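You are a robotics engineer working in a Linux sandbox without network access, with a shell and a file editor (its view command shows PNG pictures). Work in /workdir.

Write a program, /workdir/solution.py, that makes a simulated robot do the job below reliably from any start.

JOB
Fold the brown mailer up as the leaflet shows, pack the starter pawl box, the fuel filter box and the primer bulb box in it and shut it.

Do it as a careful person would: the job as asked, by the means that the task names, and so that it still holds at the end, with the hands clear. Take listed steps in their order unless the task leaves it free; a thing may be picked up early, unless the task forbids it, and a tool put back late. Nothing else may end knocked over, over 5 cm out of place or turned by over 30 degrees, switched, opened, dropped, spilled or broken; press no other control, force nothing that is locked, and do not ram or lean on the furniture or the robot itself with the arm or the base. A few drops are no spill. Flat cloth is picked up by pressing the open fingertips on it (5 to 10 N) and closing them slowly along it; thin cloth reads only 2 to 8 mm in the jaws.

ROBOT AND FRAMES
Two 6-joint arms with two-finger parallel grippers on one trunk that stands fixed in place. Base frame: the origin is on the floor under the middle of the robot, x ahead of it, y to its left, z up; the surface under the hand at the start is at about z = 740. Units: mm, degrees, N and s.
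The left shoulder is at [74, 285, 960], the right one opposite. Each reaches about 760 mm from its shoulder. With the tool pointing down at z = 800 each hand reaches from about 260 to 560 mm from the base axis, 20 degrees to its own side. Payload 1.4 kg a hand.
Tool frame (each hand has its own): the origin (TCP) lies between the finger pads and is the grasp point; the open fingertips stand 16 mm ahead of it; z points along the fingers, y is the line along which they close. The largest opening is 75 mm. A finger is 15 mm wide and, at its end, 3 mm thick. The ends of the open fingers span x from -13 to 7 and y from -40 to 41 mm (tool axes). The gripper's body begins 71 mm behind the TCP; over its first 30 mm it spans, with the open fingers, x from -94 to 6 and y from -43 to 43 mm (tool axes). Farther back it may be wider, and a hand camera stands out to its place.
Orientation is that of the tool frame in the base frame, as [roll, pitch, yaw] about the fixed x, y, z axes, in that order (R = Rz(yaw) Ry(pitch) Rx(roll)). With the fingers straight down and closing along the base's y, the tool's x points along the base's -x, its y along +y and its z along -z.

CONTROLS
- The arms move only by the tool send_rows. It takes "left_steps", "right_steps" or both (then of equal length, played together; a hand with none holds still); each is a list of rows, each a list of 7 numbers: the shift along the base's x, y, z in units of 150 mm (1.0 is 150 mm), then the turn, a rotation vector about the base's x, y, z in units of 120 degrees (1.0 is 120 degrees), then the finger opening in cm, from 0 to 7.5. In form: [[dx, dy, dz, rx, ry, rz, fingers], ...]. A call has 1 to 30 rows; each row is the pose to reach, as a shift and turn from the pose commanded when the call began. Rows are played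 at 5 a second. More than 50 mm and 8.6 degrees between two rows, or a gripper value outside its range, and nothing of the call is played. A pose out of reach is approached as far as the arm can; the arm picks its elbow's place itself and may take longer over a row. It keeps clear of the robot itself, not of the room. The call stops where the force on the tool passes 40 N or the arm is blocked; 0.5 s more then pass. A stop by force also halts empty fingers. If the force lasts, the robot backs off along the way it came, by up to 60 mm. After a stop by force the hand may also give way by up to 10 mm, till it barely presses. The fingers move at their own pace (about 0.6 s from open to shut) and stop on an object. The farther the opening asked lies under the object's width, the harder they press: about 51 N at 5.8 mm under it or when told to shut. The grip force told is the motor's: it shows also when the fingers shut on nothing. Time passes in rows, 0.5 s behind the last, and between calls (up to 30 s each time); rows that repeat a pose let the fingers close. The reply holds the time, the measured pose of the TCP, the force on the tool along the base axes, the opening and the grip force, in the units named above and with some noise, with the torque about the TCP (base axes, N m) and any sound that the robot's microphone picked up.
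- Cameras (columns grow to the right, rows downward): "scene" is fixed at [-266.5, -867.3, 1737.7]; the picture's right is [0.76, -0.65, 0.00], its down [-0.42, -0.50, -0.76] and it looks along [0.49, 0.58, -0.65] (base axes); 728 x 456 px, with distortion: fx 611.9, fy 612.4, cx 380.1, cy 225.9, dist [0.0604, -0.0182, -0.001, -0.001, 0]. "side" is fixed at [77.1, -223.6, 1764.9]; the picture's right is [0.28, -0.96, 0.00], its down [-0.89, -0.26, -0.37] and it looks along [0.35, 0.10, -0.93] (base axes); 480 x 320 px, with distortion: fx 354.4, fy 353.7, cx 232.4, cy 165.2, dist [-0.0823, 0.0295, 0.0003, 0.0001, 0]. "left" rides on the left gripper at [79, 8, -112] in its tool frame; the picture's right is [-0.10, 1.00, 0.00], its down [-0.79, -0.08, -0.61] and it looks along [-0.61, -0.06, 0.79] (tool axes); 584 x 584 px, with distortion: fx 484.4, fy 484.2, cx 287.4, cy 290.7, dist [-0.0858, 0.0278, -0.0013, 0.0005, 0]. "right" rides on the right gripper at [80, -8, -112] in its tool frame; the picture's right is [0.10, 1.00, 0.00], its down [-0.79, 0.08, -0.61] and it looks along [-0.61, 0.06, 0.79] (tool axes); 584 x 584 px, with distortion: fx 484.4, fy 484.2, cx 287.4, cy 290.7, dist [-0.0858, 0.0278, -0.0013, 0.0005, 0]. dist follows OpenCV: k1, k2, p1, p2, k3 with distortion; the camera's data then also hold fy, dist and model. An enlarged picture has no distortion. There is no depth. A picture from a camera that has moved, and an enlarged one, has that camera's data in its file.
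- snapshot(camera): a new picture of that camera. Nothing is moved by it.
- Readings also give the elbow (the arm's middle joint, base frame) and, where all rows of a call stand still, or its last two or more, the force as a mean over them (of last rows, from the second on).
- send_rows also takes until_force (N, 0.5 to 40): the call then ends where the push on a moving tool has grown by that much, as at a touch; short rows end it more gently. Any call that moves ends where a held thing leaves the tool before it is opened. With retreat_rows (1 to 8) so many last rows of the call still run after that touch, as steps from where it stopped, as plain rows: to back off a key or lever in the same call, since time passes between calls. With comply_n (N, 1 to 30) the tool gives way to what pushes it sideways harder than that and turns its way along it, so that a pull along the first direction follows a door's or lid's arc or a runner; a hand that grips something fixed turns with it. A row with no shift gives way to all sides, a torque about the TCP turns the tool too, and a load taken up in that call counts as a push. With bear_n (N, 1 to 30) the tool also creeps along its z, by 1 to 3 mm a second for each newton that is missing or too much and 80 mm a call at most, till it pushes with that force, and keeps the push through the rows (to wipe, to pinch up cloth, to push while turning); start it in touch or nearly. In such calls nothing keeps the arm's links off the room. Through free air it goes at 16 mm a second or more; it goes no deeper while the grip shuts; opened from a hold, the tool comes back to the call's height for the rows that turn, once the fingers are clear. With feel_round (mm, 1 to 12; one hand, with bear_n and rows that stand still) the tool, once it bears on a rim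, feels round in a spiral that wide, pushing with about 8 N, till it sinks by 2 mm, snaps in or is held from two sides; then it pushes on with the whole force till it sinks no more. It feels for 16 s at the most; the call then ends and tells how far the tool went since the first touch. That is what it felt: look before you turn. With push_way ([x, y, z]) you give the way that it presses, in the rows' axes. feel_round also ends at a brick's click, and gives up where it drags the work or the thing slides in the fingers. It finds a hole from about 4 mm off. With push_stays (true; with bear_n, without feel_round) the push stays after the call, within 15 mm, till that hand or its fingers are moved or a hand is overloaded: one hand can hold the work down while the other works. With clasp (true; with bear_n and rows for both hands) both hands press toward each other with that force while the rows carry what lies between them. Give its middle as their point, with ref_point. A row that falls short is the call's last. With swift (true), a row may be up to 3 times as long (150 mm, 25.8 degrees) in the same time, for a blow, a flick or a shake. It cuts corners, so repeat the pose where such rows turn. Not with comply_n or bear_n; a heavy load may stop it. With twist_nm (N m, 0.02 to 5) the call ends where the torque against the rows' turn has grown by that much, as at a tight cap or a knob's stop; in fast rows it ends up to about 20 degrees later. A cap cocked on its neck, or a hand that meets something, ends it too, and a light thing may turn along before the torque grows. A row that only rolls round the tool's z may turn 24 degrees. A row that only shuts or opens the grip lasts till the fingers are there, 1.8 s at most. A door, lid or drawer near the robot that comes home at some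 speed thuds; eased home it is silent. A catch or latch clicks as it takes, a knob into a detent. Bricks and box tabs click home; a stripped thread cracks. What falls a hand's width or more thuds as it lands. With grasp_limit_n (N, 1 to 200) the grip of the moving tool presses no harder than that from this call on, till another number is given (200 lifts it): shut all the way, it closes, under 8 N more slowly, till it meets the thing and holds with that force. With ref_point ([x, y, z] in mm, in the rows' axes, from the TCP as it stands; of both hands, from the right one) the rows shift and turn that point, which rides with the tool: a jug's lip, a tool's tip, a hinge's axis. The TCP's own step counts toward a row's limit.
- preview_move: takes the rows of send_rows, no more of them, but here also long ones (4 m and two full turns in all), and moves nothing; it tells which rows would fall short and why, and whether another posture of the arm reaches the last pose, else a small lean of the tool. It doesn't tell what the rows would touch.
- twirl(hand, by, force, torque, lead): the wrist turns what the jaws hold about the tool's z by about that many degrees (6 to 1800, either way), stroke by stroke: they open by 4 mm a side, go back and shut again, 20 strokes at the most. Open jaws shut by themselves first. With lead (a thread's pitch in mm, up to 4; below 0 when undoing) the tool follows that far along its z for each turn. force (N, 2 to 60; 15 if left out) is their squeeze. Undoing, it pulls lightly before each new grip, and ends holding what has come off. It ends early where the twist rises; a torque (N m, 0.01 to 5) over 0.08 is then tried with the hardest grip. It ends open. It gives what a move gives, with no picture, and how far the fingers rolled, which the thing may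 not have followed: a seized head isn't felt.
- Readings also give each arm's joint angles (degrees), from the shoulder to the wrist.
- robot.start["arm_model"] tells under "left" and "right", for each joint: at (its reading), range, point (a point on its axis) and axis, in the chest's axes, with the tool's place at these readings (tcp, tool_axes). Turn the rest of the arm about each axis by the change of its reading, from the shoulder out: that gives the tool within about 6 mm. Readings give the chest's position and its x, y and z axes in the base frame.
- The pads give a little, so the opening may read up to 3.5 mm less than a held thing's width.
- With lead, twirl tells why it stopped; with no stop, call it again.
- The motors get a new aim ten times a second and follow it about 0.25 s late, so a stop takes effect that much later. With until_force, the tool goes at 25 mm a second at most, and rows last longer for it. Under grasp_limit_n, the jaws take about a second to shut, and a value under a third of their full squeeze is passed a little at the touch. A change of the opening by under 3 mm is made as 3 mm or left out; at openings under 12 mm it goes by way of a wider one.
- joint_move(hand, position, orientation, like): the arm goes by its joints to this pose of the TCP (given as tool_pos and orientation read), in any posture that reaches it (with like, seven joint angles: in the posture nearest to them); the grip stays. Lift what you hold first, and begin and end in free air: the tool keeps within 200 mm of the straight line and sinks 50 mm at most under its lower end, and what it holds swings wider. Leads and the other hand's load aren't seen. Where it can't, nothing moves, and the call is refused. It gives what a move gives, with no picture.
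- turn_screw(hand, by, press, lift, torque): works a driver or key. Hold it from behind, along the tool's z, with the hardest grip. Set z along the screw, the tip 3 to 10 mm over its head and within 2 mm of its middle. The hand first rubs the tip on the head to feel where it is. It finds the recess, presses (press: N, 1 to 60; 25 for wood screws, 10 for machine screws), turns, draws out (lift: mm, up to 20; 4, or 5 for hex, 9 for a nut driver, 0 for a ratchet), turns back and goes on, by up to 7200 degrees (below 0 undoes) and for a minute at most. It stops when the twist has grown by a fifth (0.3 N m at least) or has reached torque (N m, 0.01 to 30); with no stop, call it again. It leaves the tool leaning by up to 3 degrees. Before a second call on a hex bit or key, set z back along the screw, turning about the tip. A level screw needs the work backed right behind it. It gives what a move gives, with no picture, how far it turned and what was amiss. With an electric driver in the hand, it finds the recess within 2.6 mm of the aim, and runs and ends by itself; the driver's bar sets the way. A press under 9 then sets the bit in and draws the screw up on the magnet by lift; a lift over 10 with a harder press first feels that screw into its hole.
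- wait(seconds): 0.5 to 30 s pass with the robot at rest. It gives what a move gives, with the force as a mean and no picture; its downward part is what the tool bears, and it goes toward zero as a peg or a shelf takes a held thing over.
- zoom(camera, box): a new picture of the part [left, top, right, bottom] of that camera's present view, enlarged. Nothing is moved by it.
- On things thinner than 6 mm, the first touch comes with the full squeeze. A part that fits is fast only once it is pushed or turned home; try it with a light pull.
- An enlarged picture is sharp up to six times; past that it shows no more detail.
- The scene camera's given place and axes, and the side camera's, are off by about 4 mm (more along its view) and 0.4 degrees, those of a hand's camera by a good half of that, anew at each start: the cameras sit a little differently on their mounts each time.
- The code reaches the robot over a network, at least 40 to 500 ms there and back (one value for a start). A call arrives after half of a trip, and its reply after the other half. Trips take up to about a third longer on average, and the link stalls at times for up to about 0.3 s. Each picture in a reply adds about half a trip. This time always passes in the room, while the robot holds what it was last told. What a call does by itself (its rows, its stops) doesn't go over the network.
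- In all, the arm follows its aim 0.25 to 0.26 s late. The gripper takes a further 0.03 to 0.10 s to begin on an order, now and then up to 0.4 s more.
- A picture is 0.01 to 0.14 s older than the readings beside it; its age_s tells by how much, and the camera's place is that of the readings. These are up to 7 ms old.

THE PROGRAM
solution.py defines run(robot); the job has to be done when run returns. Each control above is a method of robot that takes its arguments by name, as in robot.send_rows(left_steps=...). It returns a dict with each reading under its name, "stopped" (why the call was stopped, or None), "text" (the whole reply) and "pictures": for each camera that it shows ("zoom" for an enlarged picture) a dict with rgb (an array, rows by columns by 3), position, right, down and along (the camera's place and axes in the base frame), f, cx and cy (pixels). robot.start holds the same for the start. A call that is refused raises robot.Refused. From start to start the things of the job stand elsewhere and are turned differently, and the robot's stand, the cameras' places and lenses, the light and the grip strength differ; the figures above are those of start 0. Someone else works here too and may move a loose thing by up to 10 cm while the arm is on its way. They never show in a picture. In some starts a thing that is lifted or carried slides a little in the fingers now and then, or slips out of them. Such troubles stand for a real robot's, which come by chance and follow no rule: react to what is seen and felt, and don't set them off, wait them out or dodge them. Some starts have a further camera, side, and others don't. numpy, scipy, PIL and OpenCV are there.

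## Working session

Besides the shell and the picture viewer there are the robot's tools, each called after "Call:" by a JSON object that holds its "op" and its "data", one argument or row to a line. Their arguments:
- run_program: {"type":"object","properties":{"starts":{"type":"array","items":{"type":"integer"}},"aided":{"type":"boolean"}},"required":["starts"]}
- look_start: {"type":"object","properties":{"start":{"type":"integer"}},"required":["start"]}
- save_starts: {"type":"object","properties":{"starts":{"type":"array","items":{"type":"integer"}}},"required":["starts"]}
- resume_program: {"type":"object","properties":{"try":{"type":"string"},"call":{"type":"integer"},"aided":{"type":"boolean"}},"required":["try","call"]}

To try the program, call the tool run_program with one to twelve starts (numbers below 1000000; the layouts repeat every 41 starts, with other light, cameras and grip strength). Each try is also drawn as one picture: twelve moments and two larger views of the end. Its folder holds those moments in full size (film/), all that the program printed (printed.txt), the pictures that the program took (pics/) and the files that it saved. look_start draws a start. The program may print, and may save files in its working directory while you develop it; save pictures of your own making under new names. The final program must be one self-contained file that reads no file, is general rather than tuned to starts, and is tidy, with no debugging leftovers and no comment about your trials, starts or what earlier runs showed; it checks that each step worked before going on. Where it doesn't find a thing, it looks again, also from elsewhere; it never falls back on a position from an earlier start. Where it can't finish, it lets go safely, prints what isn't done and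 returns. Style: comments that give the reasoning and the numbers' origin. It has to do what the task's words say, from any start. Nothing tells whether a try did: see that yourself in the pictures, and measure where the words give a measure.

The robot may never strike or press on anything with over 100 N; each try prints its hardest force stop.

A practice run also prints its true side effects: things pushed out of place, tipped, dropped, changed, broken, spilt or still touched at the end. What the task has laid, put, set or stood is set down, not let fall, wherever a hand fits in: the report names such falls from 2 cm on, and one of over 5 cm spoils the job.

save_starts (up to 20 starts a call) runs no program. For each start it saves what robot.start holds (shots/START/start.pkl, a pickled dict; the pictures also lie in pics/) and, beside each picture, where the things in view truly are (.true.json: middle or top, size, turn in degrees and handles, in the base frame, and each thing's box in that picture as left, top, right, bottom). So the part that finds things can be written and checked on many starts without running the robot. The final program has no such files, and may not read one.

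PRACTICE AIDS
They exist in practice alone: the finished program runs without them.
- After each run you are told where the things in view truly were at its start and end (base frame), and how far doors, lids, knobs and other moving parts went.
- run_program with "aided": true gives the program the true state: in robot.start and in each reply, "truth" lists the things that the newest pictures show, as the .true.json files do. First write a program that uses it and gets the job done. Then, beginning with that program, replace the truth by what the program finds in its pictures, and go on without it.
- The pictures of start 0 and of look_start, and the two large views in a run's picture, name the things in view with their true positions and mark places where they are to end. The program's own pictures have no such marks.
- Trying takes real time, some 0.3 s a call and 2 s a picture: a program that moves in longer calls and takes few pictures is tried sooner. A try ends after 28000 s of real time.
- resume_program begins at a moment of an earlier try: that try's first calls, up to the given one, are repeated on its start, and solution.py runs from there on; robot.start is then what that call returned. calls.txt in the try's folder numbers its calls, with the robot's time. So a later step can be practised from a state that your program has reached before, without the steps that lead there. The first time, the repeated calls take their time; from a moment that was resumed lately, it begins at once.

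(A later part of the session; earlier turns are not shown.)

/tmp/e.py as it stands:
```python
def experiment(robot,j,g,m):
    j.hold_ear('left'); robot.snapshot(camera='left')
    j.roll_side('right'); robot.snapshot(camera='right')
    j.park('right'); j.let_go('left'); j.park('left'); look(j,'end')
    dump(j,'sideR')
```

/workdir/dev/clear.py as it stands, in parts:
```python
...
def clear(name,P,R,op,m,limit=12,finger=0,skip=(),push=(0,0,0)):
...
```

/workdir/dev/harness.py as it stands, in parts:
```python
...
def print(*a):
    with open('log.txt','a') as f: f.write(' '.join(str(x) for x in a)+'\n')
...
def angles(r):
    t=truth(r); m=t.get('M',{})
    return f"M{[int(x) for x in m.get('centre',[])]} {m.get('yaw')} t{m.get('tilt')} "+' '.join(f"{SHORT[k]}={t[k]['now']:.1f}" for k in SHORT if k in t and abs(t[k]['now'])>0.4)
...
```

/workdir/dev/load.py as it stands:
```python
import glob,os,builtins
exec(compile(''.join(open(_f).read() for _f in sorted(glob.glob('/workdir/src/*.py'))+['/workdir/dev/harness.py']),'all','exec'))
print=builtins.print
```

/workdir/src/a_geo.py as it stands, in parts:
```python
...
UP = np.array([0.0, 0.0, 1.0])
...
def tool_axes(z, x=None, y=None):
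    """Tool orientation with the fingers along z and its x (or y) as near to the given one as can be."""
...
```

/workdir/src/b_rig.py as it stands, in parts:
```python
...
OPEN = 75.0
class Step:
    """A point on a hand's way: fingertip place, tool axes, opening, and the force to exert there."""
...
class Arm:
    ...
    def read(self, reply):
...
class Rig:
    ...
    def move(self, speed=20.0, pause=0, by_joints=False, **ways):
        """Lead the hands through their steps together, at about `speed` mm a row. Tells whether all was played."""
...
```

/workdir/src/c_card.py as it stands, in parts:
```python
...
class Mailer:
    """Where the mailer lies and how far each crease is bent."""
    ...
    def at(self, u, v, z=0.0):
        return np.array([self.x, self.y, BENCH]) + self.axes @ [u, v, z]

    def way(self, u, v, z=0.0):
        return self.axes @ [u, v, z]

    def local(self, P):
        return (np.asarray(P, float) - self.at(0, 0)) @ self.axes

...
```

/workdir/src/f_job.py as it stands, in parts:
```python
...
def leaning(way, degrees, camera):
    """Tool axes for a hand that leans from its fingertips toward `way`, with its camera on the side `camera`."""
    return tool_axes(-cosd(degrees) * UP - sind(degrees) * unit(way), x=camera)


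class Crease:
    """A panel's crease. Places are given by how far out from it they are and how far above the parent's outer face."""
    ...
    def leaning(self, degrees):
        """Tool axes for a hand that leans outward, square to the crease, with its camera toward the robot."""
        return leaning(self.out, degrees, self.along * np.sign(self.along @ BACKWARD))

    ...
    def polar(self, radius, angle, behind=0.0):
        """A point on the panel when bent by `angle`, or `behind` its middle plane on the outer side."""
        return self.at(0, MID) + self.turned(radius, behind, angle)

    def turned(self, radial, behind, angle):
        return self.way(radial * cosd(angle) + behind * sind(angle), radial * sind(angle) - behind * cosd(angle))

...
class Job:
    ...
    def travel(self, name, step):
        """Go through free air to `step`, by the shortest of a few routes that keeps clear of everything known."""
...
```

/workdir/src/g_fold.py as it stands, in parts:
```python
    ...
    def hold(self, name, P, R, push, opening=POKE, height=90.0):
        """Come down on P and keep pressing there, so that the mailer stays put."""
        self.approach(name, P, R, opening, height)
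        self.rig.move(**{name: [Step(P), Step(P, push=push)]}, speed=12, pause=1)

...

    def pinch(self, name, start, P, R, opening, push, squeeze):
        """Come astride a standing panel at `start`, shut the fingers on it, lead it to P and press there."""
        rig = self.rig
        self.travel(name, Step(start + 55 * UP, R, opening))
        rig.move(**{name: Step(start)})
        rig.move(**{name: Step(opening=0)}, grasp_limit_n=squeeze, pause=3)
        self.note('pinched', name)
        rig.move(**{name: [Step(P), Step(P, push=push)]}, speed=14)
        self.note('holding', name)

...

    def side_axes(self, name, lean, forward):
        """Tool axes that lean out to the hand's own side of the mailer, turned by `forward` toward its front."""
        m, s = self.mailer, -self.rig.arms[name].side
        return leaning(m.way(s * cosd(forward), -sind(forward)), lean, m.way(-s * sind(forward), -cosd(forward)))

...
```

View /tmp/m.png

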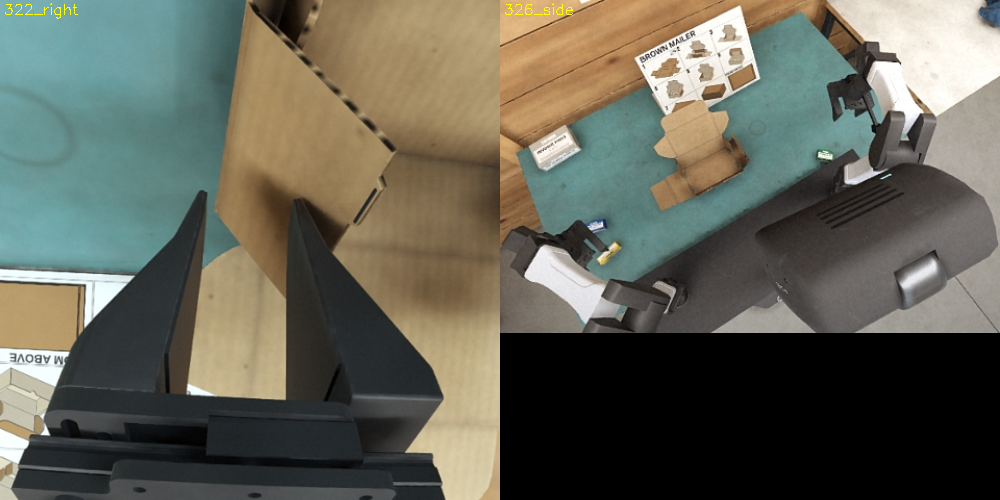

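```bash
cd /workdir && python3 - <<'EOF'
s=open('src/g_fold.py').read()
i=s.index('    def pinch(self'); k=s.index('    def side_axes(')
s=s[:i]+'''    def pinch(self, name, start, hold, squeeze):
        """Come astride a standing panel along the fingers, shut them on it, lead it to `hold` and press there."""
        rig = self.rig
        self.travel(name, Step(start.P - 60 * start.R[:, 2], start.R, start.opening))
        rig.move(**{name: start})
        rig.move(**{name: Step(opening=0)}, grasp_limit_n=squeeze, pause=3)
        self.note('pinched', name)
        rig.move(**{name: [Step(hold.P, hold.R), hold]}, speed=14)
        self.note('holding', name)

    def let_go(self, name, opening=OPEN):
        step = self.rig.arms[name].step
        self.rig.move(**{name: [Step(step.P), Step(opening=opening), Step(), Step(), Step(step.P - 70 * step.R[:, 2])]})

    def hold_wall(self, name):
        """Hold the mailer by its front wall, near the hand's own end; that also stands the wall upright."""
        m, s = self.mailer, -self.rig.arms[name].side
        P, R = m.at(s * 65, -56.5, 32), leaning(m.way(s, 0), 15, m.way(s, 0))
        self.pinch(name, Step(P + m.way(0, -4), R, 50), Step(P, R, push=-12 * UP), 40)
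        m.angles["front"] = 90

    def hold_lid(self, name):
        """Hold the mailer by the upper corner of its lid and press down through it, the back wall nearly upright."""
        m, s = self.mailer, -self.rig.arms[name].side

        def corner(back, **options):
            crease = Crease(Mailer(m.x, m.y, m.yaw, m.angles | {"back": back}), "lid", s * 68)
            angle, aside = m.angles["lid"], s * crease.along
            return Step(crease.polar(80, angle), tool_axes(-crease.turned(1, 0, angle) - 1.2 * aside, x=aside), **options)

        self.pinch(name, corner(m.angles["back"], opening=OPEN), corner(87, push=-10 * UP), 40)
        m.angles["back"] = 87

    def stand_front(self, name):
        """Push the front wall upright; its worn crease then keeps it within a few degrees of that."""
        m, s = self.mailer, -self.rig.arms[name].side
        crease = Crease(m, "front", s * 70)
        self.travel(name, Step(crease.polar(42, 45, 10) + 25 * UP + m.way(0, -20), self.side_axes(name, 40, 50), 0))
        self.rig.move(**{name: [Step(crease.polar(42, 45, 8)), Step(crease.polar(42, 70, 8)), Step(crease.polar(42, 89, 7), push=crease.turned(0, -1.5, 90))]}, speed=14)
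        self.note('nudged', name)
        self.rig.move(**{name: Step(crease.polar(48, 55, 8))})
        m.angles["front"] = 84

'''+s[k:]
open('src/g_fold.py','w').write(s)
EOF
cat > /tmp/c.py <<'EOF'
exec(open('/workdir/dev/clear.py').read())
for x in (405,390):
 for B in (62,71,78,87):
  m=Mailer(x,0,-90,dict(front=83,back=B,lid=-3,frontearR=88,backearR=88,frontearL=88,backearL=88))
  s=-1; c=Crease(m,'lid',s*68); aside=s*c.along
  P,R=c.polar(80,-3),tool_axes(-c.turned(1,0,-3)-1.2*aside,x=aside)
  print(x,B,m.local(P),clear('left',P,R,75,m),'|',clear('left',P-60*R[:,2],R,75,m),'|',clear('left',P,R,3,m,push=-10*UP))
EOF
python3 /tmp/c.py
```

```text
405 62 [-68.  127.3 125.8] UNREACH  | UNREACH  | UNREACH lid:0(f+ x-5 z0..-34) tuck:0(f+ x-35 z-20..-56) wingL:0(f+ x4 z-20..-36)
405 71 [-68.  107.  135.3] UNREACH  | UNREACH  | UNREACH lid:0(f+ x-5 z0..-34) tuck:0(f+ x-35 z-20..-56) wingL:0(f+ x4 z-20..-36)
405 78 [-68.   90.3 140.5] m18/18 b290  | m-2/-2 b308  | m18/18 b278 lid:0(f- x-5 z0..-34) tuck:0(f+ x-35 z-20..-56) wingL:0(f- x4 z-20..-36)
405 87 [-68.   68.2 144.1] m38/38 b262  | m23/23 b278  | m38/36 b240 lid:0(f+ x-5 z0..-34) tuck:0(f+ x-35 z-20..-56) wingL:0(f+ x4 z-20..-36)
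390 62 [-68.  127.3 125.8] UNREACH  | UNREACH  | UNREACH lid:0(f+ x-5 z0..-34) tuck:0(f+ x-35 z-20..-56) wingL:0(f+ x4 z-20..-36)
390 71 [-68.  107.  135.3] m1/1 b294  | UNREACH  | m1/3 b289 lid:0(f+ x-5 z0..-34) tuck:0(f+ x-35 z-20..-56) wingL:0(f+ x4 z-20..-36)
390 78 [-68.   90.3 140.5] m22/22 b275  | m4/4 b293  | m22/23 b263 lid:0(f- x-5 z0..-34) tuck:0(f- x-35 z-20..-56) wingL:0(f- x4 z-20..-36)
390 87 [-68.   68.2 144.1] m39/39 b248  | m26/26 b264  | m39/39 b225 lid:0(f+ x-5 z0..-34) tuck:0(f+ x-35 z-20..-56) wingL:0(f+ x4 z-20..-36)
```

```bash
cd /workdir && ls -la . src dev && wc -l src/*.py dev/*.py && cat dev/mk.sh dev/harness.py
```

```text
.:
total 108
drwxr-xr-x  9 agent agent  4096 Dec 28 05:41 .
drwxr-xr-x 22 root  root   4096 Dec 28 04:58 ..
drwxr-xr-x  2 agent agent  4096 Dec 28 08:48 __pycache__
drwxr-xr-x  2 agent agent  4096 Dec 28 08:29 dev
drwxr-xr-x  2 agent agent  4096 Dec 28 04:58 pics
drwxr-xr-x 58 agent agent  4096 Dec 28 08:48 runs
drwxr-xr-x 22 agent agent  4096 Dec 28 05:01 shots
-rw-r--r--  1 agent agent 73214 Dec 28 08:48 solution.py
drwxr-xr-x  2 agent agent  4096 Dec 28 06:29 src
drwxr-xr-x  3 agent agent  4096 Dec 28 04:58 start0

dev:
total 8656
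drwxr-xr-x 2 agent agent    4096 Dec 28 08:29 .
drwxr-xr-x 9 agent agent    4096 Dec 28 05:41 ..
-rw-r--r-- 1 agent agent    1512 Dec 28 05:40 apex.py
-rw-r--r-- 1 agent agent 6069004 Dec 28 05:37 cal.pkl
-rw-r--r-- 1 agent agent    1724 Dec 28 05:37 cal1.py
-rw-r--r-- 1 agent agent    1977 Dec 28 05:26 cal2.py
-rw-r--r-- 1 agent agent    2927 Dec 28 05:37 cal3.py
-rw-r--r-- 1 agent agent    1589 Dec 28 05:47 cal4.py
-rw-r--r-- 1 agent agent    3382 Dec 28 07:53 clear.py
-rw-r--r-- 1 agent agent    1243 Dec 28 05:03 common.py
-rw-r--r-- 1 agent agent    2019 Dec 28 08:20 dry.py
-rw-r--r-- 1 agent agent    1460 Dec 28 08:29 e_roll.py
-rw-r--r-- 1 agent agent    2055 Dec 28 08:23 e_scoop.py
-rw-r--r-- 1 agent agent     892 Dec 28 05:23 geo.py
-rw-r--r-- 1 agent agent    6201 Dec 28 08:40 harness.py
-rw-r--r-- 1 agent agent     821 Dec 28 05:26 kin.py
-rw-r--r-- 1 agent agent    1051 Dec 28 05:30 kp.py
-rw-r--r-- 1 agent agent     801 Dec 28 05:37 kp2.py
-rw-r--r-- 1 agent agent    1192 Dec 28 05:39 lay.py
-rw-r--r-- 1 agent agent    6430 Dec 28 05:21 lib0.py
-rw-r--r-- 1 agent agent     175 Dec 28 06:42 load.py
-rwxr-xr-x 1 agent agent     305 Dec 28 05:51 mk.sh
-rw-r--r-- 1 agent agent    1197 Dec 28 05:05 mont.py
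-rw-r--r-- 1 agent agent     745 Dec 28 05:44 plot.py
-rw-r--r-- 1 agent agent 2677469 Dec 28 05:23 rect.png
-rwxr-xr-x 1 agent agent     257 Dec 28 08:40 show.sh
-rw-r--r-- 1 agent agent    4830 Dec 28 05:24 vis.py

src:
total 72
drwxr-xr-x 2 agent agent  4096 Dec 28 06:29 .
drwxr-xr-x 9 agent agent  4096 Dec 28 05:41 ..
-rw-r--r-- 1 agent agent  8115 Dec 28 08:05 a_geo.py
-rw-r--r-- 1 agent agent 10488 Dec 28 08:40 b_rig.py
-rw-r--r-- 1 agent agent  4036 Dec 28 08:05 c_card.py
-rw-r--r-- 1 agent agent 10084 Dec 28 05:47 d_cam.py
-rw-r--r-- 1 agent agent  8566 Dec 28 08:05 f_job.py
-rw-r--r-- 1 agent agent 13452 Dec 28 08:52 g_fold.py
  190 src/a_geo.py
  212 src/b_rig.py
   85 src/c_card.py
  205 src/d_cam.py
  158 src/f_job.py
  229 src/g_fold.py
   29 dev/apex.py
   29 dev/cal1.py
   30 dev/cal2.py
   46 dev/cal3.py
   28 dev/cal4.py
   49 dev/clear.py
   29 dev/common.py
   35 dev/dry.py
   17 dev/e_roll.py
   34 dev/e_scoop.py
    7 dev/geo.py
   90 dev/harness.py
   17 dev/kin.py
   23 dev/kp.py
   14 dev/kp2.py
   18 dev/lay.py
  116 dev/lib0.py
    3 dev/load.py
   23 dev/mont.py
   11 dev/plot.py
   79 dev/vis.py
 1806 total
#!/bin/bash
# mk.sh [run-prefix tag]
cd /workdir; cat src/*.py dev/harness.py /tmp/e.py > solution.py
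if [ -n "$1" ]; then d=$(ls -d runs/$1* | head -1); echo "STATE='''$(cat $d/state_$2.txt)'''" >> solution.py; grep "CHECKPOINT $2 " $d/log.txt; tail -1 $d/calls.txt; fi
python3 -m py_compile solution.py


# ======== development harness
import pickle, base64, zlib, time
np.set_printoptions(precision=1, suppress=True, linewidth=200)
def print(*a):
    with open('log.txt','a') as f: f.write(' '.join(str(x) for x in a)+'\n')
def truth(r): return {t['name'].replace('brown mailer ','').replace('brown mailer','M'):t for t in r.get('truth',[])}
SHORT={'front wall':'F','back wall':'B','lid':'L','tuck flap':'T','right outer wall':'RO','right wall top':'RT','right inner wall':'RI','left outer wall':'LO','left wall top':'LT','left inner wall':'LI','right front ear':'RFe','right back ear':'RBe','left front ear':'LFe','left back ear':'LBe','right lid wing':'Rw','left lid wing':'Lw'}
def angles(r):
    t=truth(r); m=t.get('M',{})
    return f"M{[int(x) for x in m.get('centre',[])]} {m.get('yaw')} t{m.get('tilt')} "+' '.join(f"{SHORT[k]}={t[k]['now']:.1f}" for k in SHORT if k in t and abs(t[k]['now'])>0.4)
class Rec:
    def __init__(s,robot): s._r=robot; s.start=robot.start; s.Refused=robot.Refused; s.log=[('start',{},robot.start)]
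    def __getattr__(s,n):
        if n.startswith('__'): raise AttributeError(n)
        def f(**k):
            r=getattr(s._r,n)(**k); s.log.append((n,k,r)); return r
        return f
    def save(s): pickle.dump(s.log,open('rec.pkl','wb'))
def true_mailer(r,old=None):
    t=truth(r); m=t['M']; M=Mailer(*m['centre'][:2],m['yaw'],old and old.angles)
    for k,n in NAMES.items():
        if k in t: M.angles[n]=t[k]['now']
    return M
NAMES={'front wall':'front','back wall':'back','lid':'lid','tuck flap':'tuck','right outer wall':'outerR','right wall top':'topR','right inner wall':'innerR','left outer wall':'outerL','left wall top':'topL','left inner wall':'innerL','right front ear':'frontearR','right back ear':'backearR','left front ear':'frontearL','left back ear':'backearL','right lid wing':'wingR','left lid wing':'wingL'}
def dump(job,tag):
    r=job.rig.robot; job.rig.robot=None; rep=job.rig.reply; job.rig.reply=None
    def flat(o):
        if isinstance(o,(Rig,Arm,ArmModel,Step,Mailer,Sample,Job)): return {'__c':type(o).__name__,**{k:flat(v) for k,v in o.__dict__.items()}}
        if isinstance(o,dict): return {k:flat(v) for k,v in o.items()}
        if isinstance(o,list): return [flat(v) for v in o]
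        return o
    open(f'state_{tag}.txt','w').write(base64.b85encode(zlib.compress(pickle.dumps(flat(job)))).decode())
    job.rig.robot=r; job.rig.reply=rep; print('CHECKPOINT',tag,'clock',rep['clock'],'calls',len(r.log)-1)
def restore(robot,text):
    def un(o):
        if isinstance(o,dict) and '__c' in o:
            x=object.__new__(globals()[o['__c']]); x.__dict__.update({k:un(v) for k,v in o.items() if k!='__c'}); return x
        if isinstance(o,dict): return {k:un(v) for k,v in o.items()}
        if isinstance(o,list): return [un(v) for v in o]
        return o
    job=un(pickle.loads(zlib.decompress(base64.b85decode(text)))); fresh=Job(robot)
    for k,v in fresh.__dict__.items(): job.__dict__.setdefault(k,v)
    for k,v in fresh.rig.__dict__.items(): job.rig.__dict__.setdefault(k,v)
    for a in job.rig.arms.values(): a.step.push=np.r_[a.step.push,0,0,0][:6]
    job.rig.robot=robot; job.rig.reply=robot.start; return job
def say(job,tag,*hands):
    g=job.rig; m=job.mailer
    print(tag,*[f"{h[0]} {m.local(g.arms[h].pose()[0])} miss {g.miss(h)@m.axes} F{g.arms[h].push()@m.axes} o{g.arms[h].gap:.0f}" for h in hands],angles(g.reply),*g.heard); g.heard.clear()
def peek(job,X,half=70,cam='scene'):
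    v=View(PICS[cam]); c=v.project(X); H,W=v.rgb.shape[:2]; hw=half*W/H; c=np.clip(c,[hw,half],[W-hw,H-half])
    return job.rig.robot.zoom(camera=cam,box=[int(c[0]-hw),int(c[1]-half),int(c[0]+hw),int(c[1]+half)])
Job.note=lambda j,tag,*h: say(j,tag,*h)
FING=np.array([(0,2,-5,5),(-6,4,-22,10),(-8,9,-45,14),(-32,10,-52,13),(-10,13,-70,16),(-45,13,-70,16),(-80,13,-76,14)],float)
BODY=np.array([(-10,30,-92,17),(-10,-30,-92,17),(-78,30,-92,17),(-78,-30,-92,17),(-44,25,-95,21),(-44,-25,-95,21),(-82,0,-112,16),(-44,0,-125,30),(-44,0,-160,30),(20,2,-138,6),(50,5,-138,6),(86,8,-137,16)],float)
def balls(side,q,op):
    P,R,pts,ax=chain(side,q)
    b=np.vstack([(FING+[0,op/2,0,0])*[1,s,1,1] for s in(1,-1)]+[BODY*[1,side,1,1]])
    return np.vstack([P+b[:,:3]@R.T,pts[4],pts[4]+68*ax[4],pts[3],(pts[3]+pts[4])/2]),np.r_[b[:,3],36,33,42,36]
def armgap(ql,ol,qr,orr,fingers=True):
    c1,r1=balls(1,ql,ol); c2,r2=balls(-1,qr,orr); D=np.linalg.norm(c1[:,None]-c2,axis=2)-r1[:,None]-r2
    if not fingers: D[:14,:14]=999; D[[0,1,7,8]]=999; D[:,[0,1,7,8]]=999
    return D.min()
def posed(name,P,R,op,push=(0,0,0),finger=0):
    a=Arm(name); a.model=ArmModel(a.side,np.zeros(23)); q=inverse(a.side,np.asarray(P,float)-finger*op/2*R[:,1],R)
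    return None if q is None else (q,q+a.load(q,np.asarray(push,float))*(1/STIFFNESS+ArmModel(1).flex),op)
def report(l,r):
    if l is None or r is None: return 'unreachable'
    return f"margin {margin(l[0]):.0f}/{margin(l[1]):.0f} {margin(r[0]):.0f}/{margin(r[1]):.0f} body {body_clearance(1,l[1]):.0f} {body_clearance(-1,r[1]):.0f} gap real {armgap(l[0],l[2],r[0],r[2]):.0f} cmd {armgap(l[1],l[2],r[1],r[2],False):.0f}"
def _lost(self,names): raise Trouble('STOP '+str(self.reply['stopped'])+str([l for l in self.reply['text'].split('\n') if 'reach' in l]))
Rig.lost_track=_lost
PICS={}
def run(robot):
    robot=Rec(robot)
    try:
        if 'STATE' in globals():
            j=restore(robot,STATE); PICS['scene']=robot.snapshot(camera='scene')['pictures']['scene']
        else: j=Job(robot); PICS['scene']=robot.start['pictures']['scene']
        experiment(robot,j,j.rig,j.mailer)
    except Exception:
        import traceback; print(traceback.format_exc()[-600:]); print(robot.log[-1][2]['text'][:400])
    for n,k,r in robot.log:
        r.pop('pictures',None) if n not in('snapshot','zoom','start') else None
    robot.save()
def look(j,tag='',cam='side'):
    j.rig.robot.snapshot(camera=cam); j.rig.take(j.rig.robot.wait(seconds=.5)); j.mailer=true_mailer(j.rig.reply,j.mailer); say(j,tag)
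def adopt(j):
    for n,a in j.rig.arms.items(): a.read(j.rig.reply)
Job.log=lambda j,*a: print(*[np.round(x,1) if isinstance(x,(float,list,np.ndarray)) else x for x in a])
```

```bash
cd /workdir && cat src/a_geo.py src/b_rig.py
```

```text
import cv2
import numpy as np
from scipy.optimize import least_squares
from scipy.spatial import cKDTree
from scipy.spatial.transform import Rotation

BENCH = 740.0
UP = np.array([0.0, 0.0, 1.0])
BACKWARD = np.array([-1.0, 0.0, 0.0])
HANDS = ("left", "right")


class Trouble(Exception):
    """A step did not work and could not be put right."""


# ---------------------------------------------------------------- geometry

def unit(v):
    v = np.asarray(v, float)
    return v / np.linalg.norm(v)


def turn(axis, degrees):
    return Rotation.from_rotvec(unit(axis) * np.radians(degrees)).as_matrix()


def rotvec(R):
    return Rotation.from_matrix(R).as_rotvec()


def sind(a):
    return np.sin(np.radians(a))


def cosd(a):
    return np.cos(np.radians(a))


def wrap(a, period=360.0):
    return (a + period / 2) % period - period / 2


def cross(a, b):
    return np.array([a[1] * b[2] - a[2] * b[1], a[2] * b[0] - a[0] * b[2], a[0] * b[1] - a[1] * b[0]])


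def tool_axes(z, x=None, y=None):
    """Tool orientation with the fingers along z and its x (or y) as near to the given one as can be."""
    z = unit(z)
    if x is None:
        x = cross(y, z)
    x = unit(np.asarray(x, float) - np.dot(x, z) * z)
    return np.stack([x, cross(z, x), z], 1)


# ---------------------------------------------------------------- one arm

# Link lengths from robot.start["arm_model"]. Poses are those of the fingertips' middle, 16 mm ahead of the TCP.
SHOULDER_OUT, UPPER_ARM, FOREARM, FOREARM_DROP, WRIST, TIP_ALONG, TIP_ASIDE = 20, 264, 245, 60, 74, 182.3, 44
TIP_AHEAD = 16.0


def mount_point(side):
    return np.array([60.0, 300.0 * side, 960.0])


def chain(side, q):
    """Fingertip pose, joint points and joint axes for six joint angles in radians."""
    out = np.array([np.cos(q[0]), np.sin(q[0]), 0])
    across = np.array([-out[1], out[0], 0])

    def ray(a):
        return np.sin(a) * out + np.cos(a) * UP

    base = mount_point(side)
    shoulder = base + SHOULDER_OUT * out
    elbow = shoulder + UPPER_ARM * ray(q[1])
    knuckle = elbow + FOREARM * ray(q[1] + q[2]) + FOREARM_DROP * ray(q[1] + q[2] - np.pi / 2)
    link = ray(q[1] + q[2] + q[3])
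    wrist = knuckle + WRIST * link
    z = np.cos(q[4]) * link + np.sin(q[4]) * across
    x0 = cross(across, link)
    x = np.cos(q[5]) * x0 + np.sin(q[5]) * cross(z, x0)
    return (wrist + TIP_ASIDE * x + TIP_ALONG * z, np.stack([x, cross(z, x), z], 1),
            np.array([base, shoulder, elbow, knuckle, wrist, wrist]),
            np.array([UP, across, across, across, -x0, z]))


def inverse(side, P, R):
    """Joint angles (elbow up) for a fingertip pose, or None when it is too far away."""
    w = P - TIP_ASIDE * R[:, 0] - TIP_ALONG * R[:, 2] - mount_point(side)
    swing = np.arctan2(w[1], w[0])
    out = np.array([np.cos(swing), np.sin(swing), 0])
    across = np.array([-out[1], out[0], 0])
    z = R[:, 2]
    pitch = np.arctan2(-z @ out, -z[2])
    link = -np.sin(pitch) * out - np.cos(pitch) * UP
    knuckle = w - WRIST * link
    r, h = knuckle @ out - SHOULDER_OUT, knuckle[2]
    span, fore = np.hypot(r, h), np.hypot(FOREARM, FOREARM_DROP)
    if not 60 < span < UPPER_ARM + fore:
        return None
    lift = np.arctan2(r, h) - np.arccos((UPPER_ARM ** 2 + span ** 2 - fore ** 2) / (2 * UPPER_ARM * span))
    bend = np.arccos((span ** 2 - UPPER_ARM ** 2 - fore ** 2) / (2 * UPPER_ARM * fore)) + np.arctan2(FOREARM_DROP, FOREARM)
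    x0 = cross(across, link)
    return np.array([swing, lift, bend, pitch - lift - bend + np.pi, np.arcsin(np.clip(z @ across, -1, 1)),
                     np.arctan2(cross(x0, R[:, 0]) @ z, x0 @ R[:, 0])])


# Joint ranges from the arm model; the swing is kept to the front and the elbow off its straight end.
LOW = np.radians([-110, -60, 22, -88, -88, -118])
HIGH = np.radians([110, 115, 172, 88, 88, 118])


def margin(q):
    """Degrees left to the nearest joint limit (negative beyond it)."""
    return -90.0 if q is None else float(np.degrees(np.minimum(q - LOW, HIGH - q).min()))


def body_clearance(side, q):
    """Room (mm) left before the robot refuses a pose as too near its own chest plate or column.

    The balls round the hand and the two boxes were fitted to preview_move's answers; they hold to about 7 mm.
    """
    P, R, points, _ = chain(side, q)
    balls = np.array([[90, 10 * side, -139, 48], [-12, 45, -72, 59], [-12, -45, -72, 59], [0, 37, -13, 47], [0, -37, -13, 47]])
    centres, radii = np.vstack([P + balls[:, :3] @ R.T, points[[4, 3]]]), np.r_[balls[:, 3], 69, 82]
    return min((np.linalg.norm(np.maximum(np.maximum(low - centres, centres - high), 0), axis=1) - radii).min()
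               for low, high in np.array([[[-200, -416, 814], [130, 416, 840]], [[-200, -40, 0], [5, 40, 2000]]]))


# Balls (x, y, z, radius in the fingertips' frame) that cover a finger and the rest of the hand, measured in pictures.
FINGER_BALLS = np.array([(0, 2, -5, 6), (-8, 4, -22, 13), (-9, 9, -42, 16), (-34, 9, -50, 14), (-8, 13, -66, 16),
                         (-45, 13, -68, 16), (-80, 13, -73, 17)], float)
HAND_BALLS = np.array([(x, y, -87, 18) for x in (-9, -44, -79) for y in (-27, 27)] + [
    (-44, 0, -125, 31), (-44, 0, -160, 31), (-82, 0, -110, 19), (20, 2, -135, 7), (50, 5, -135, 7), (86, 8, -137, 19)], float)


def arm_balls(side, q, opening):
    """Centres and radii of balls that cover the hand, the wrist with its motor and the forearm."""
    P, R, points, axes = chain(side, q)
    finger = FINGER_BALLS + [0, opening / 2, 0, 0]
    balls = np.vstack([finger, finger * [1, -1, 1, 1], HAND_BALLS * [1, side, 1, 1]])
    wrist = points[4] + np.outer([0, 38, 74], axes[4])
    forearm = np.linspace(points[3], points[2], 6)
    return np.vstack([P + balls[:, :3] @ R.T, wrist, forearm]), np.r_[balls[:, 3], 36, 35, 35, 50, [42] * 5]


def weight_torques(side, q):
    """Rough joint torques (N m) from the links' own weight, which bends the arm a little."""
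    P, R, points, axes = chain(side, q)
    masses = ((1.2, (points[1] + points[2]) / 2, 1), (1.0, (points[2] + points[3]) / 2, 2),
              (0.4, points[4], 3), (0.9, P + R @ [-35, 0, -116], 5))
    torques = np.zeros(6)
    for mass, at, last in masses:
        arm = at - points[:last + 1]
        torques[:last + 1] += 9.81e-3 * mass * (arm[:, 0] * axes[:last + 1, 1] - arm[:, 1] * axes[:last + 1, 0])
    return torques


class ArmModel:
    """Maps the joint readings of one arm to where its fingertips and camera truly are.

    The numbers are: six joint zero errors, a shift and a tilt of the whole arm, six joint flexibilities (degrees
    per N m), and a shift and a turn of the camera on its mount. Their means and spreads were measured by fitting
    this model to hand-camera pictures of the flat blank.
    """

    MEAN = np.array([0, 0, 0, 0, 0, 0, 0, 0, -2, 0, -1.25, 0, .06, .10, .55, .8, .7, 0, 0, 0, 0, 0, 0])
    SPREAD = np.array([1, .7, .7, 3, 3, 4, 8, 6, 4, .3, .3, .001, .03, .04, .15, .25, .4, 2, 2, 1.5, .2, .2, .2])
    PLAY = np.radians([.12, .02, 0, .02, .03, .05])  # gear play: the link trails its motor by this much

    def __init__(self, side, numbers=None):
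        self.side = side
        x = self.numbers = self.MEAN.copy() if numbers is None else numbers
        self.zero, self.shift, self.flex = np.radians(x[:6]), x[6:9], np.radians(x[11:17])
        self.tilt = Rotation.from_rotvec(np.radians([x[9], x[10], 0])).as_matrix()
        self.camera_shift, self.camera_turn = x[17:20], Rotation.from_rotvec(np.radians(x[20:23])).as_matrix()

    def pose(self, q, way=0, torques=None):
        torques = weight_torques(self.side, q) if torques is None else torques
        P, R = chain(self.side, q + self.zero + self.flex * torques - self.PLAY * way)[:2]
        base = mount_point(self.side)
        return base + self.tilt @ (P - base) + self.shift, self.tilt @ R

    def joints(self, P, R):
        base = mount_point(self.side)
        q = inverse(self.side, base + self.tilt.T @ (P - self.shift - base), self.tilt.T @ R)
        return None if q is None else q - self.zero - self.flex * weight_torques(self.side, q - self.zero)


# ---------------------------------------------------------------- moving the arms

# The joints act as springs (N m per radian) behind some friction (the angle by which each trails its aim).
STIFFNESS = np.array([80.0, 80, 80, 10, 10, 10])
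FRICTION = np.radians([.23, .7, .45, .45, .45, .33])
OPEN = 75.0


class Step:
    """A point on a hand's way: fingertip place, tool axes, opening, and the force to exert there."""

    def __init__(self, P=None, R=None, opening=None, push=(0, 0, 0), finger=0, lever=(0, 0, 0)):
        self.P = None if P is None else np.asarray(P, float)
        self.push = np.r_[push, cross(lever, push)] if len(push) == 3 else push
        self.R, self.opening, self.finger = R, opening, finger


class Arm:
    def __init__(self, name):
        self.name, self.side = name, 1 if name == "left" else -1
        self.model = ArmModel(self.side)
        self.q = self.goal = self.aim = None  # joint angles: as read, as wanted, as commanded
        self.way, self.moved = np.zeros(6), np.zeros(6)
        self.step = None
        self.opening = self.gap = OPEN

    def read(self, reply):
        R = Rotation.from_euler("xyz", reply[self.name + "_orientation"], degrees=True).as_matrix()
        self.read_pose = np.array(reply[self.name + "_tool_pos"]) + TIP_AHEAD * R[:, 2], R
        q = inverse(self.side, *self.read_pose)
        if q is None:
            a = np.array(reply[self.name + "_joint angles"])
            q = np.radians([-self.side * a[0], a[1], a[3], a[4], self.side * (a[5] - 90), -self.side * a[6]])
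        if self.q is not None:
            self.moved = np.where(abs(q - self.q) > np.radians(.1), np.sign(q - self.q), self.moved)
        self.q, self.gap = q, reply[self.name + "_opening"]
        self.force = np.array(reply[self.name + "_ft_force"])

    def pose(self):
        return self.model.pose(self.q, self.moved, weight_torques(self.side, self.q) - self.strain())

    def strain(self):
        """Joint torques beyond friction: what the arm presses with."""
        if self.aim is None:
            return np.zeros(6)
        lag = self.aim - self.q
        return STIFFNESS * (lag - np.clip(lag, -FRICTION, FRICTION))

    def push(self):
        """The force at the fingertips that best explains the strain."""
        P, _, points, axes = chain(self.side, self.q)
        scatter = STIFFNESS * FRICTION
        return np.linalg.lstsq(np.cross(axes, P - points) / 1000 / scatter[:, None], self.strain() / scatter, rcond=None)[0]

    def load(self, q, push):
        """Joint torques that give the fingertips this push."""
        P, _, points, axes = chain(self.side, q)
        return np.c_[np.cross(axes, P - points), axes][:, :len(push)] @ push / 1000

    def give(self, way):
        """How many mm the fingertips yield for each newton along this way."""
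        torques = self.load(self.q, way)
        return 1000 * torques @ (torques * (1 / STIFFNESS + self.model.flex))

    def command(self, q, push):
        """The aim that brings the joints to q: ahead of it by their friction and by the spring the push needs."""
        change = q - self.goal
        moving = abs(change) > np.radians(.08)
        self.way = np.where(moving, np.sign(change), self.way)
        self.goal = np.where(moving, q, self.goal)
        give = self.load(q, push) * (1 / STIFFNESS + self.model.flex)
        aim = q + self.way * (FRICTION + ArmModel.PLAY) + give
        return np.clip(aim, LOW + np.radians(.7), HIGH - np.radians(.7))


class Rig:
    """Both arms, moved in true coordinates."""

    def __init__(self, robot):
        self.robot = robot
        self.arms = {name: Arm(name) for name in HANDS}
        self.heard = []
        self.take(robot.start)

    def take(self, reply):
        self.reply = reply
        for arm in self.arms.values():
            arm.read(reply)
        self.heard += [line for line in reply["text"].split("\n") if line.startswith("sound")]

    def jump(self, name, P, R):
        """Go by the joints through free air; this also tells exactly what the arm's aim is."""
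        arm = self.arms[name]
        q = arm.model.joints(np.asarray(P, float), R)
        tip, axes = chain(arm.side, q)[:2]
        a = np.degrees(q)
        self.take(self.robot.joint_move(
            hand=name, position=(tip - TIP_AHEAD * axes[:, 2]).tolist(),
            orientation=Rotation.from_matrix(axes).as_euler("xyz", degrees=True).tolist(),
            like=[-arm.side * a[0], a[1], 0, a[2], a[3], 90 + arm.side * a[4], -arm.side * a[5]]))
        arm.goal, arm.aim, arm.way = q, q, np.zeros(6)
        arm.step = Step(np.asarray(P, float), R, arm.opening)

    def move(self, speed=20.0, pause=0, by_joints=False, **ways):
        """Lead the hands through their steps together, at about `speed` mm a row. Tells whether all was played."""
        options = {k: ways.pop(k) for k in list(ways) if k not in HANDS}
        ways = {name: way if isinstance(way, list) else [way] for name, way in ways.items()}
        rows = {name: [] for name in ways}
        for k in range(max(len(way) for way in ways.values())):
            legs = {name: self.leg(name, way[min(k, len(way) - 1)]) for name, way in ways.items()}
            count = max(self.length(name, *leg, speed, by_joints) for name, leg in legs.items())
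            for name, (a, b) in legs.items():
                arm = self.arms[name]
                for f in np.arange(1, count + 1) / count:
                    if by_joints:
                        q = (1 - f) * self.solve(name, a.P, a.R) + f * self.solve(name, b.P, b.R)
                    else:
                        R = Rotation.from_rotvec(f * rotvec(b.R @ a.R.T)).as_matrix() @ a.R
                        q = self.solve(name, a.P + f * (b.P - a.P), R)
                    rows[name].append((arm.command(q, a.push + f * (b.push - a.push)), b.opening))
                arm.step = b
        return self.play({name: r + r[-1:] * pause for name, r in rows.items()}, **options)

    def leg(self, name, step):
        a = self.arms[name].step
        R = a.R if step.R is None else step.R
        opening = a.opening if step.opening is None else step.opening
        P = a.P if step.P is None else np.asarray(step.P, float) - step.finger * opening / 2 * R[:, 1]
        return a, Step(P, R, opening, step.push)

    def length(self, name, a, b, speed, by_joints):
        far = np.linalg.norm(b.P - a.P) + 2.5 * np.linalg.norm(b.push[:3] - a.push[:3])
        angle = np.linalg.norm(rotvec(b.R @ a.R.T))
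        if by_joints:
            angle = abs(self.solve(name, a.P, a.R) - self.solve(name, b.P, b.R)).max()
        return int(max(1, np.ceil(far / speed), np.ceil(np.degrees(angle) / min(7, speed / 3))))

    def solve(self, name, P, R):
        q = self.arms[name].model.joints(P, R)
        if margin(q) < -3:
            raise Trouble(f"the {name} hand cannot reach {np.round(P)}")
        return np.clip(q, LOW + np.radians(1), HIGH - np.radians(1))

    def play(self, rows, **options):
        """Send joint aims as rows, split so that none exceeds the 50 mm and 8.6 degrees allowed."""
        def tcp(name, q):
            P, R = chain(self.arms[name].side, q)[:2]
            return P - TIP_AHEAD * R[:, 2], R

        for name, part in rows.items():
            room = min(body_clearance(self.arms[name].side, q) for q, _ in part)
            if room < 5:
                print("NEAR BODY", name, room)
        fine = {name: [] for name in rows}
        before = {name: self.arms[name].aim for name in rows}
        for k in range(len(next(iter(rows.values())))):
            ends = [(tcp(name, before[name]), tcp(name, rows[name][k][0])) for name in rows]
            count = int(max(max(np.linalg.norm(b[0] - a[0]) / 44, np.linalg.norm(rotvec(b[1] @ a[1].T)) / .13) for a, b in ends)) + 1
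            for name in rows:
                q, opening = rows[name][k]
                fine[name] += [(before[name] + (q - before[name]) * i / count, opening) for i in range(1, count + 1)]
                before[name] = q
        for first in range(0, len(next(iter(fine.values()))), 30):
            steps = {}
            for name, part in fine.items():
                arm, part = self.arms[name], part[first:first + 30]
                P0, R0 = tcp(name, arm.aim)
                poses = [(*tcp(name, q), opening) for q, opening in part]
                steps[name + "_steps"] = [[*((P - P0) / 150).tolist(), *(np.degrees(rotvec(R @ R0.T)) / 120).tolist(), float(opening) / 10]
                                          for P, R, opening in poses]
                arm.aim, arm.opening = part[-1]
            self.take(self.robot.send_rows(**steps, **options))
            if self.reply["stopped"] or "out of reach" in self.reply["text"]:
                self.lost_track(HANDS if self.reply["stopped"] else fine)
                return False
        return True

    def lost_track(self, names):
        """After a stop the aim is where the arm stands."""
        print("STOP", self.reply["stopped"], [l for l in self.reply["text"].split("\n") if "reach" in l])
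        for name in names:
            arm = self.arms[name]
            arm.goal, arm.aim, arm.way = arm.q, arm.q, np.zeros(6)
            arm.step = Step(*arm.pose(), arm.opening)

    def miss(self, name):
        """How far the fingertips are from where they were sent."""
        arm = self.arms[name]
        return arm.pose()[0] - arm.step.P

    def settle(self, *names, within=1.5, tries=4):
        """In free air: nudge the joints until the fingertips are where they were sent.

        Friction scatters, so a nudge starts out too weak and grows only for a joint that has not got there.
        """
        effort = {name: np.zeros(6) for name in names}
        for _ in range(tries):
            rows = {}
            for name in names:
                arm = self.arms[name]
                if np.linalg.norm(self.miss(name)) < within:
                    continue
                arm.goal = self.solve(name, arm.step.P, arm.step.R)
                error = arm.goal + ArmModel.PLAY * arm.moved - arm.q
                way = np.sign(error) * (abs(error) > np.radians([.1, .1, .1, .15, .15, .3]))
                arm.way = effort[name] = way * np.where(way * effort[name] > 0, abs(effort[name]) + .3, .75)
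                rows[name] = [(np.where(way == 0, arm.q, arm.goal + arm.way * (FRICTION + ArmModel.PLAY)), arm.opening)]
            if not rows:
                return
            self.play(rows)
```

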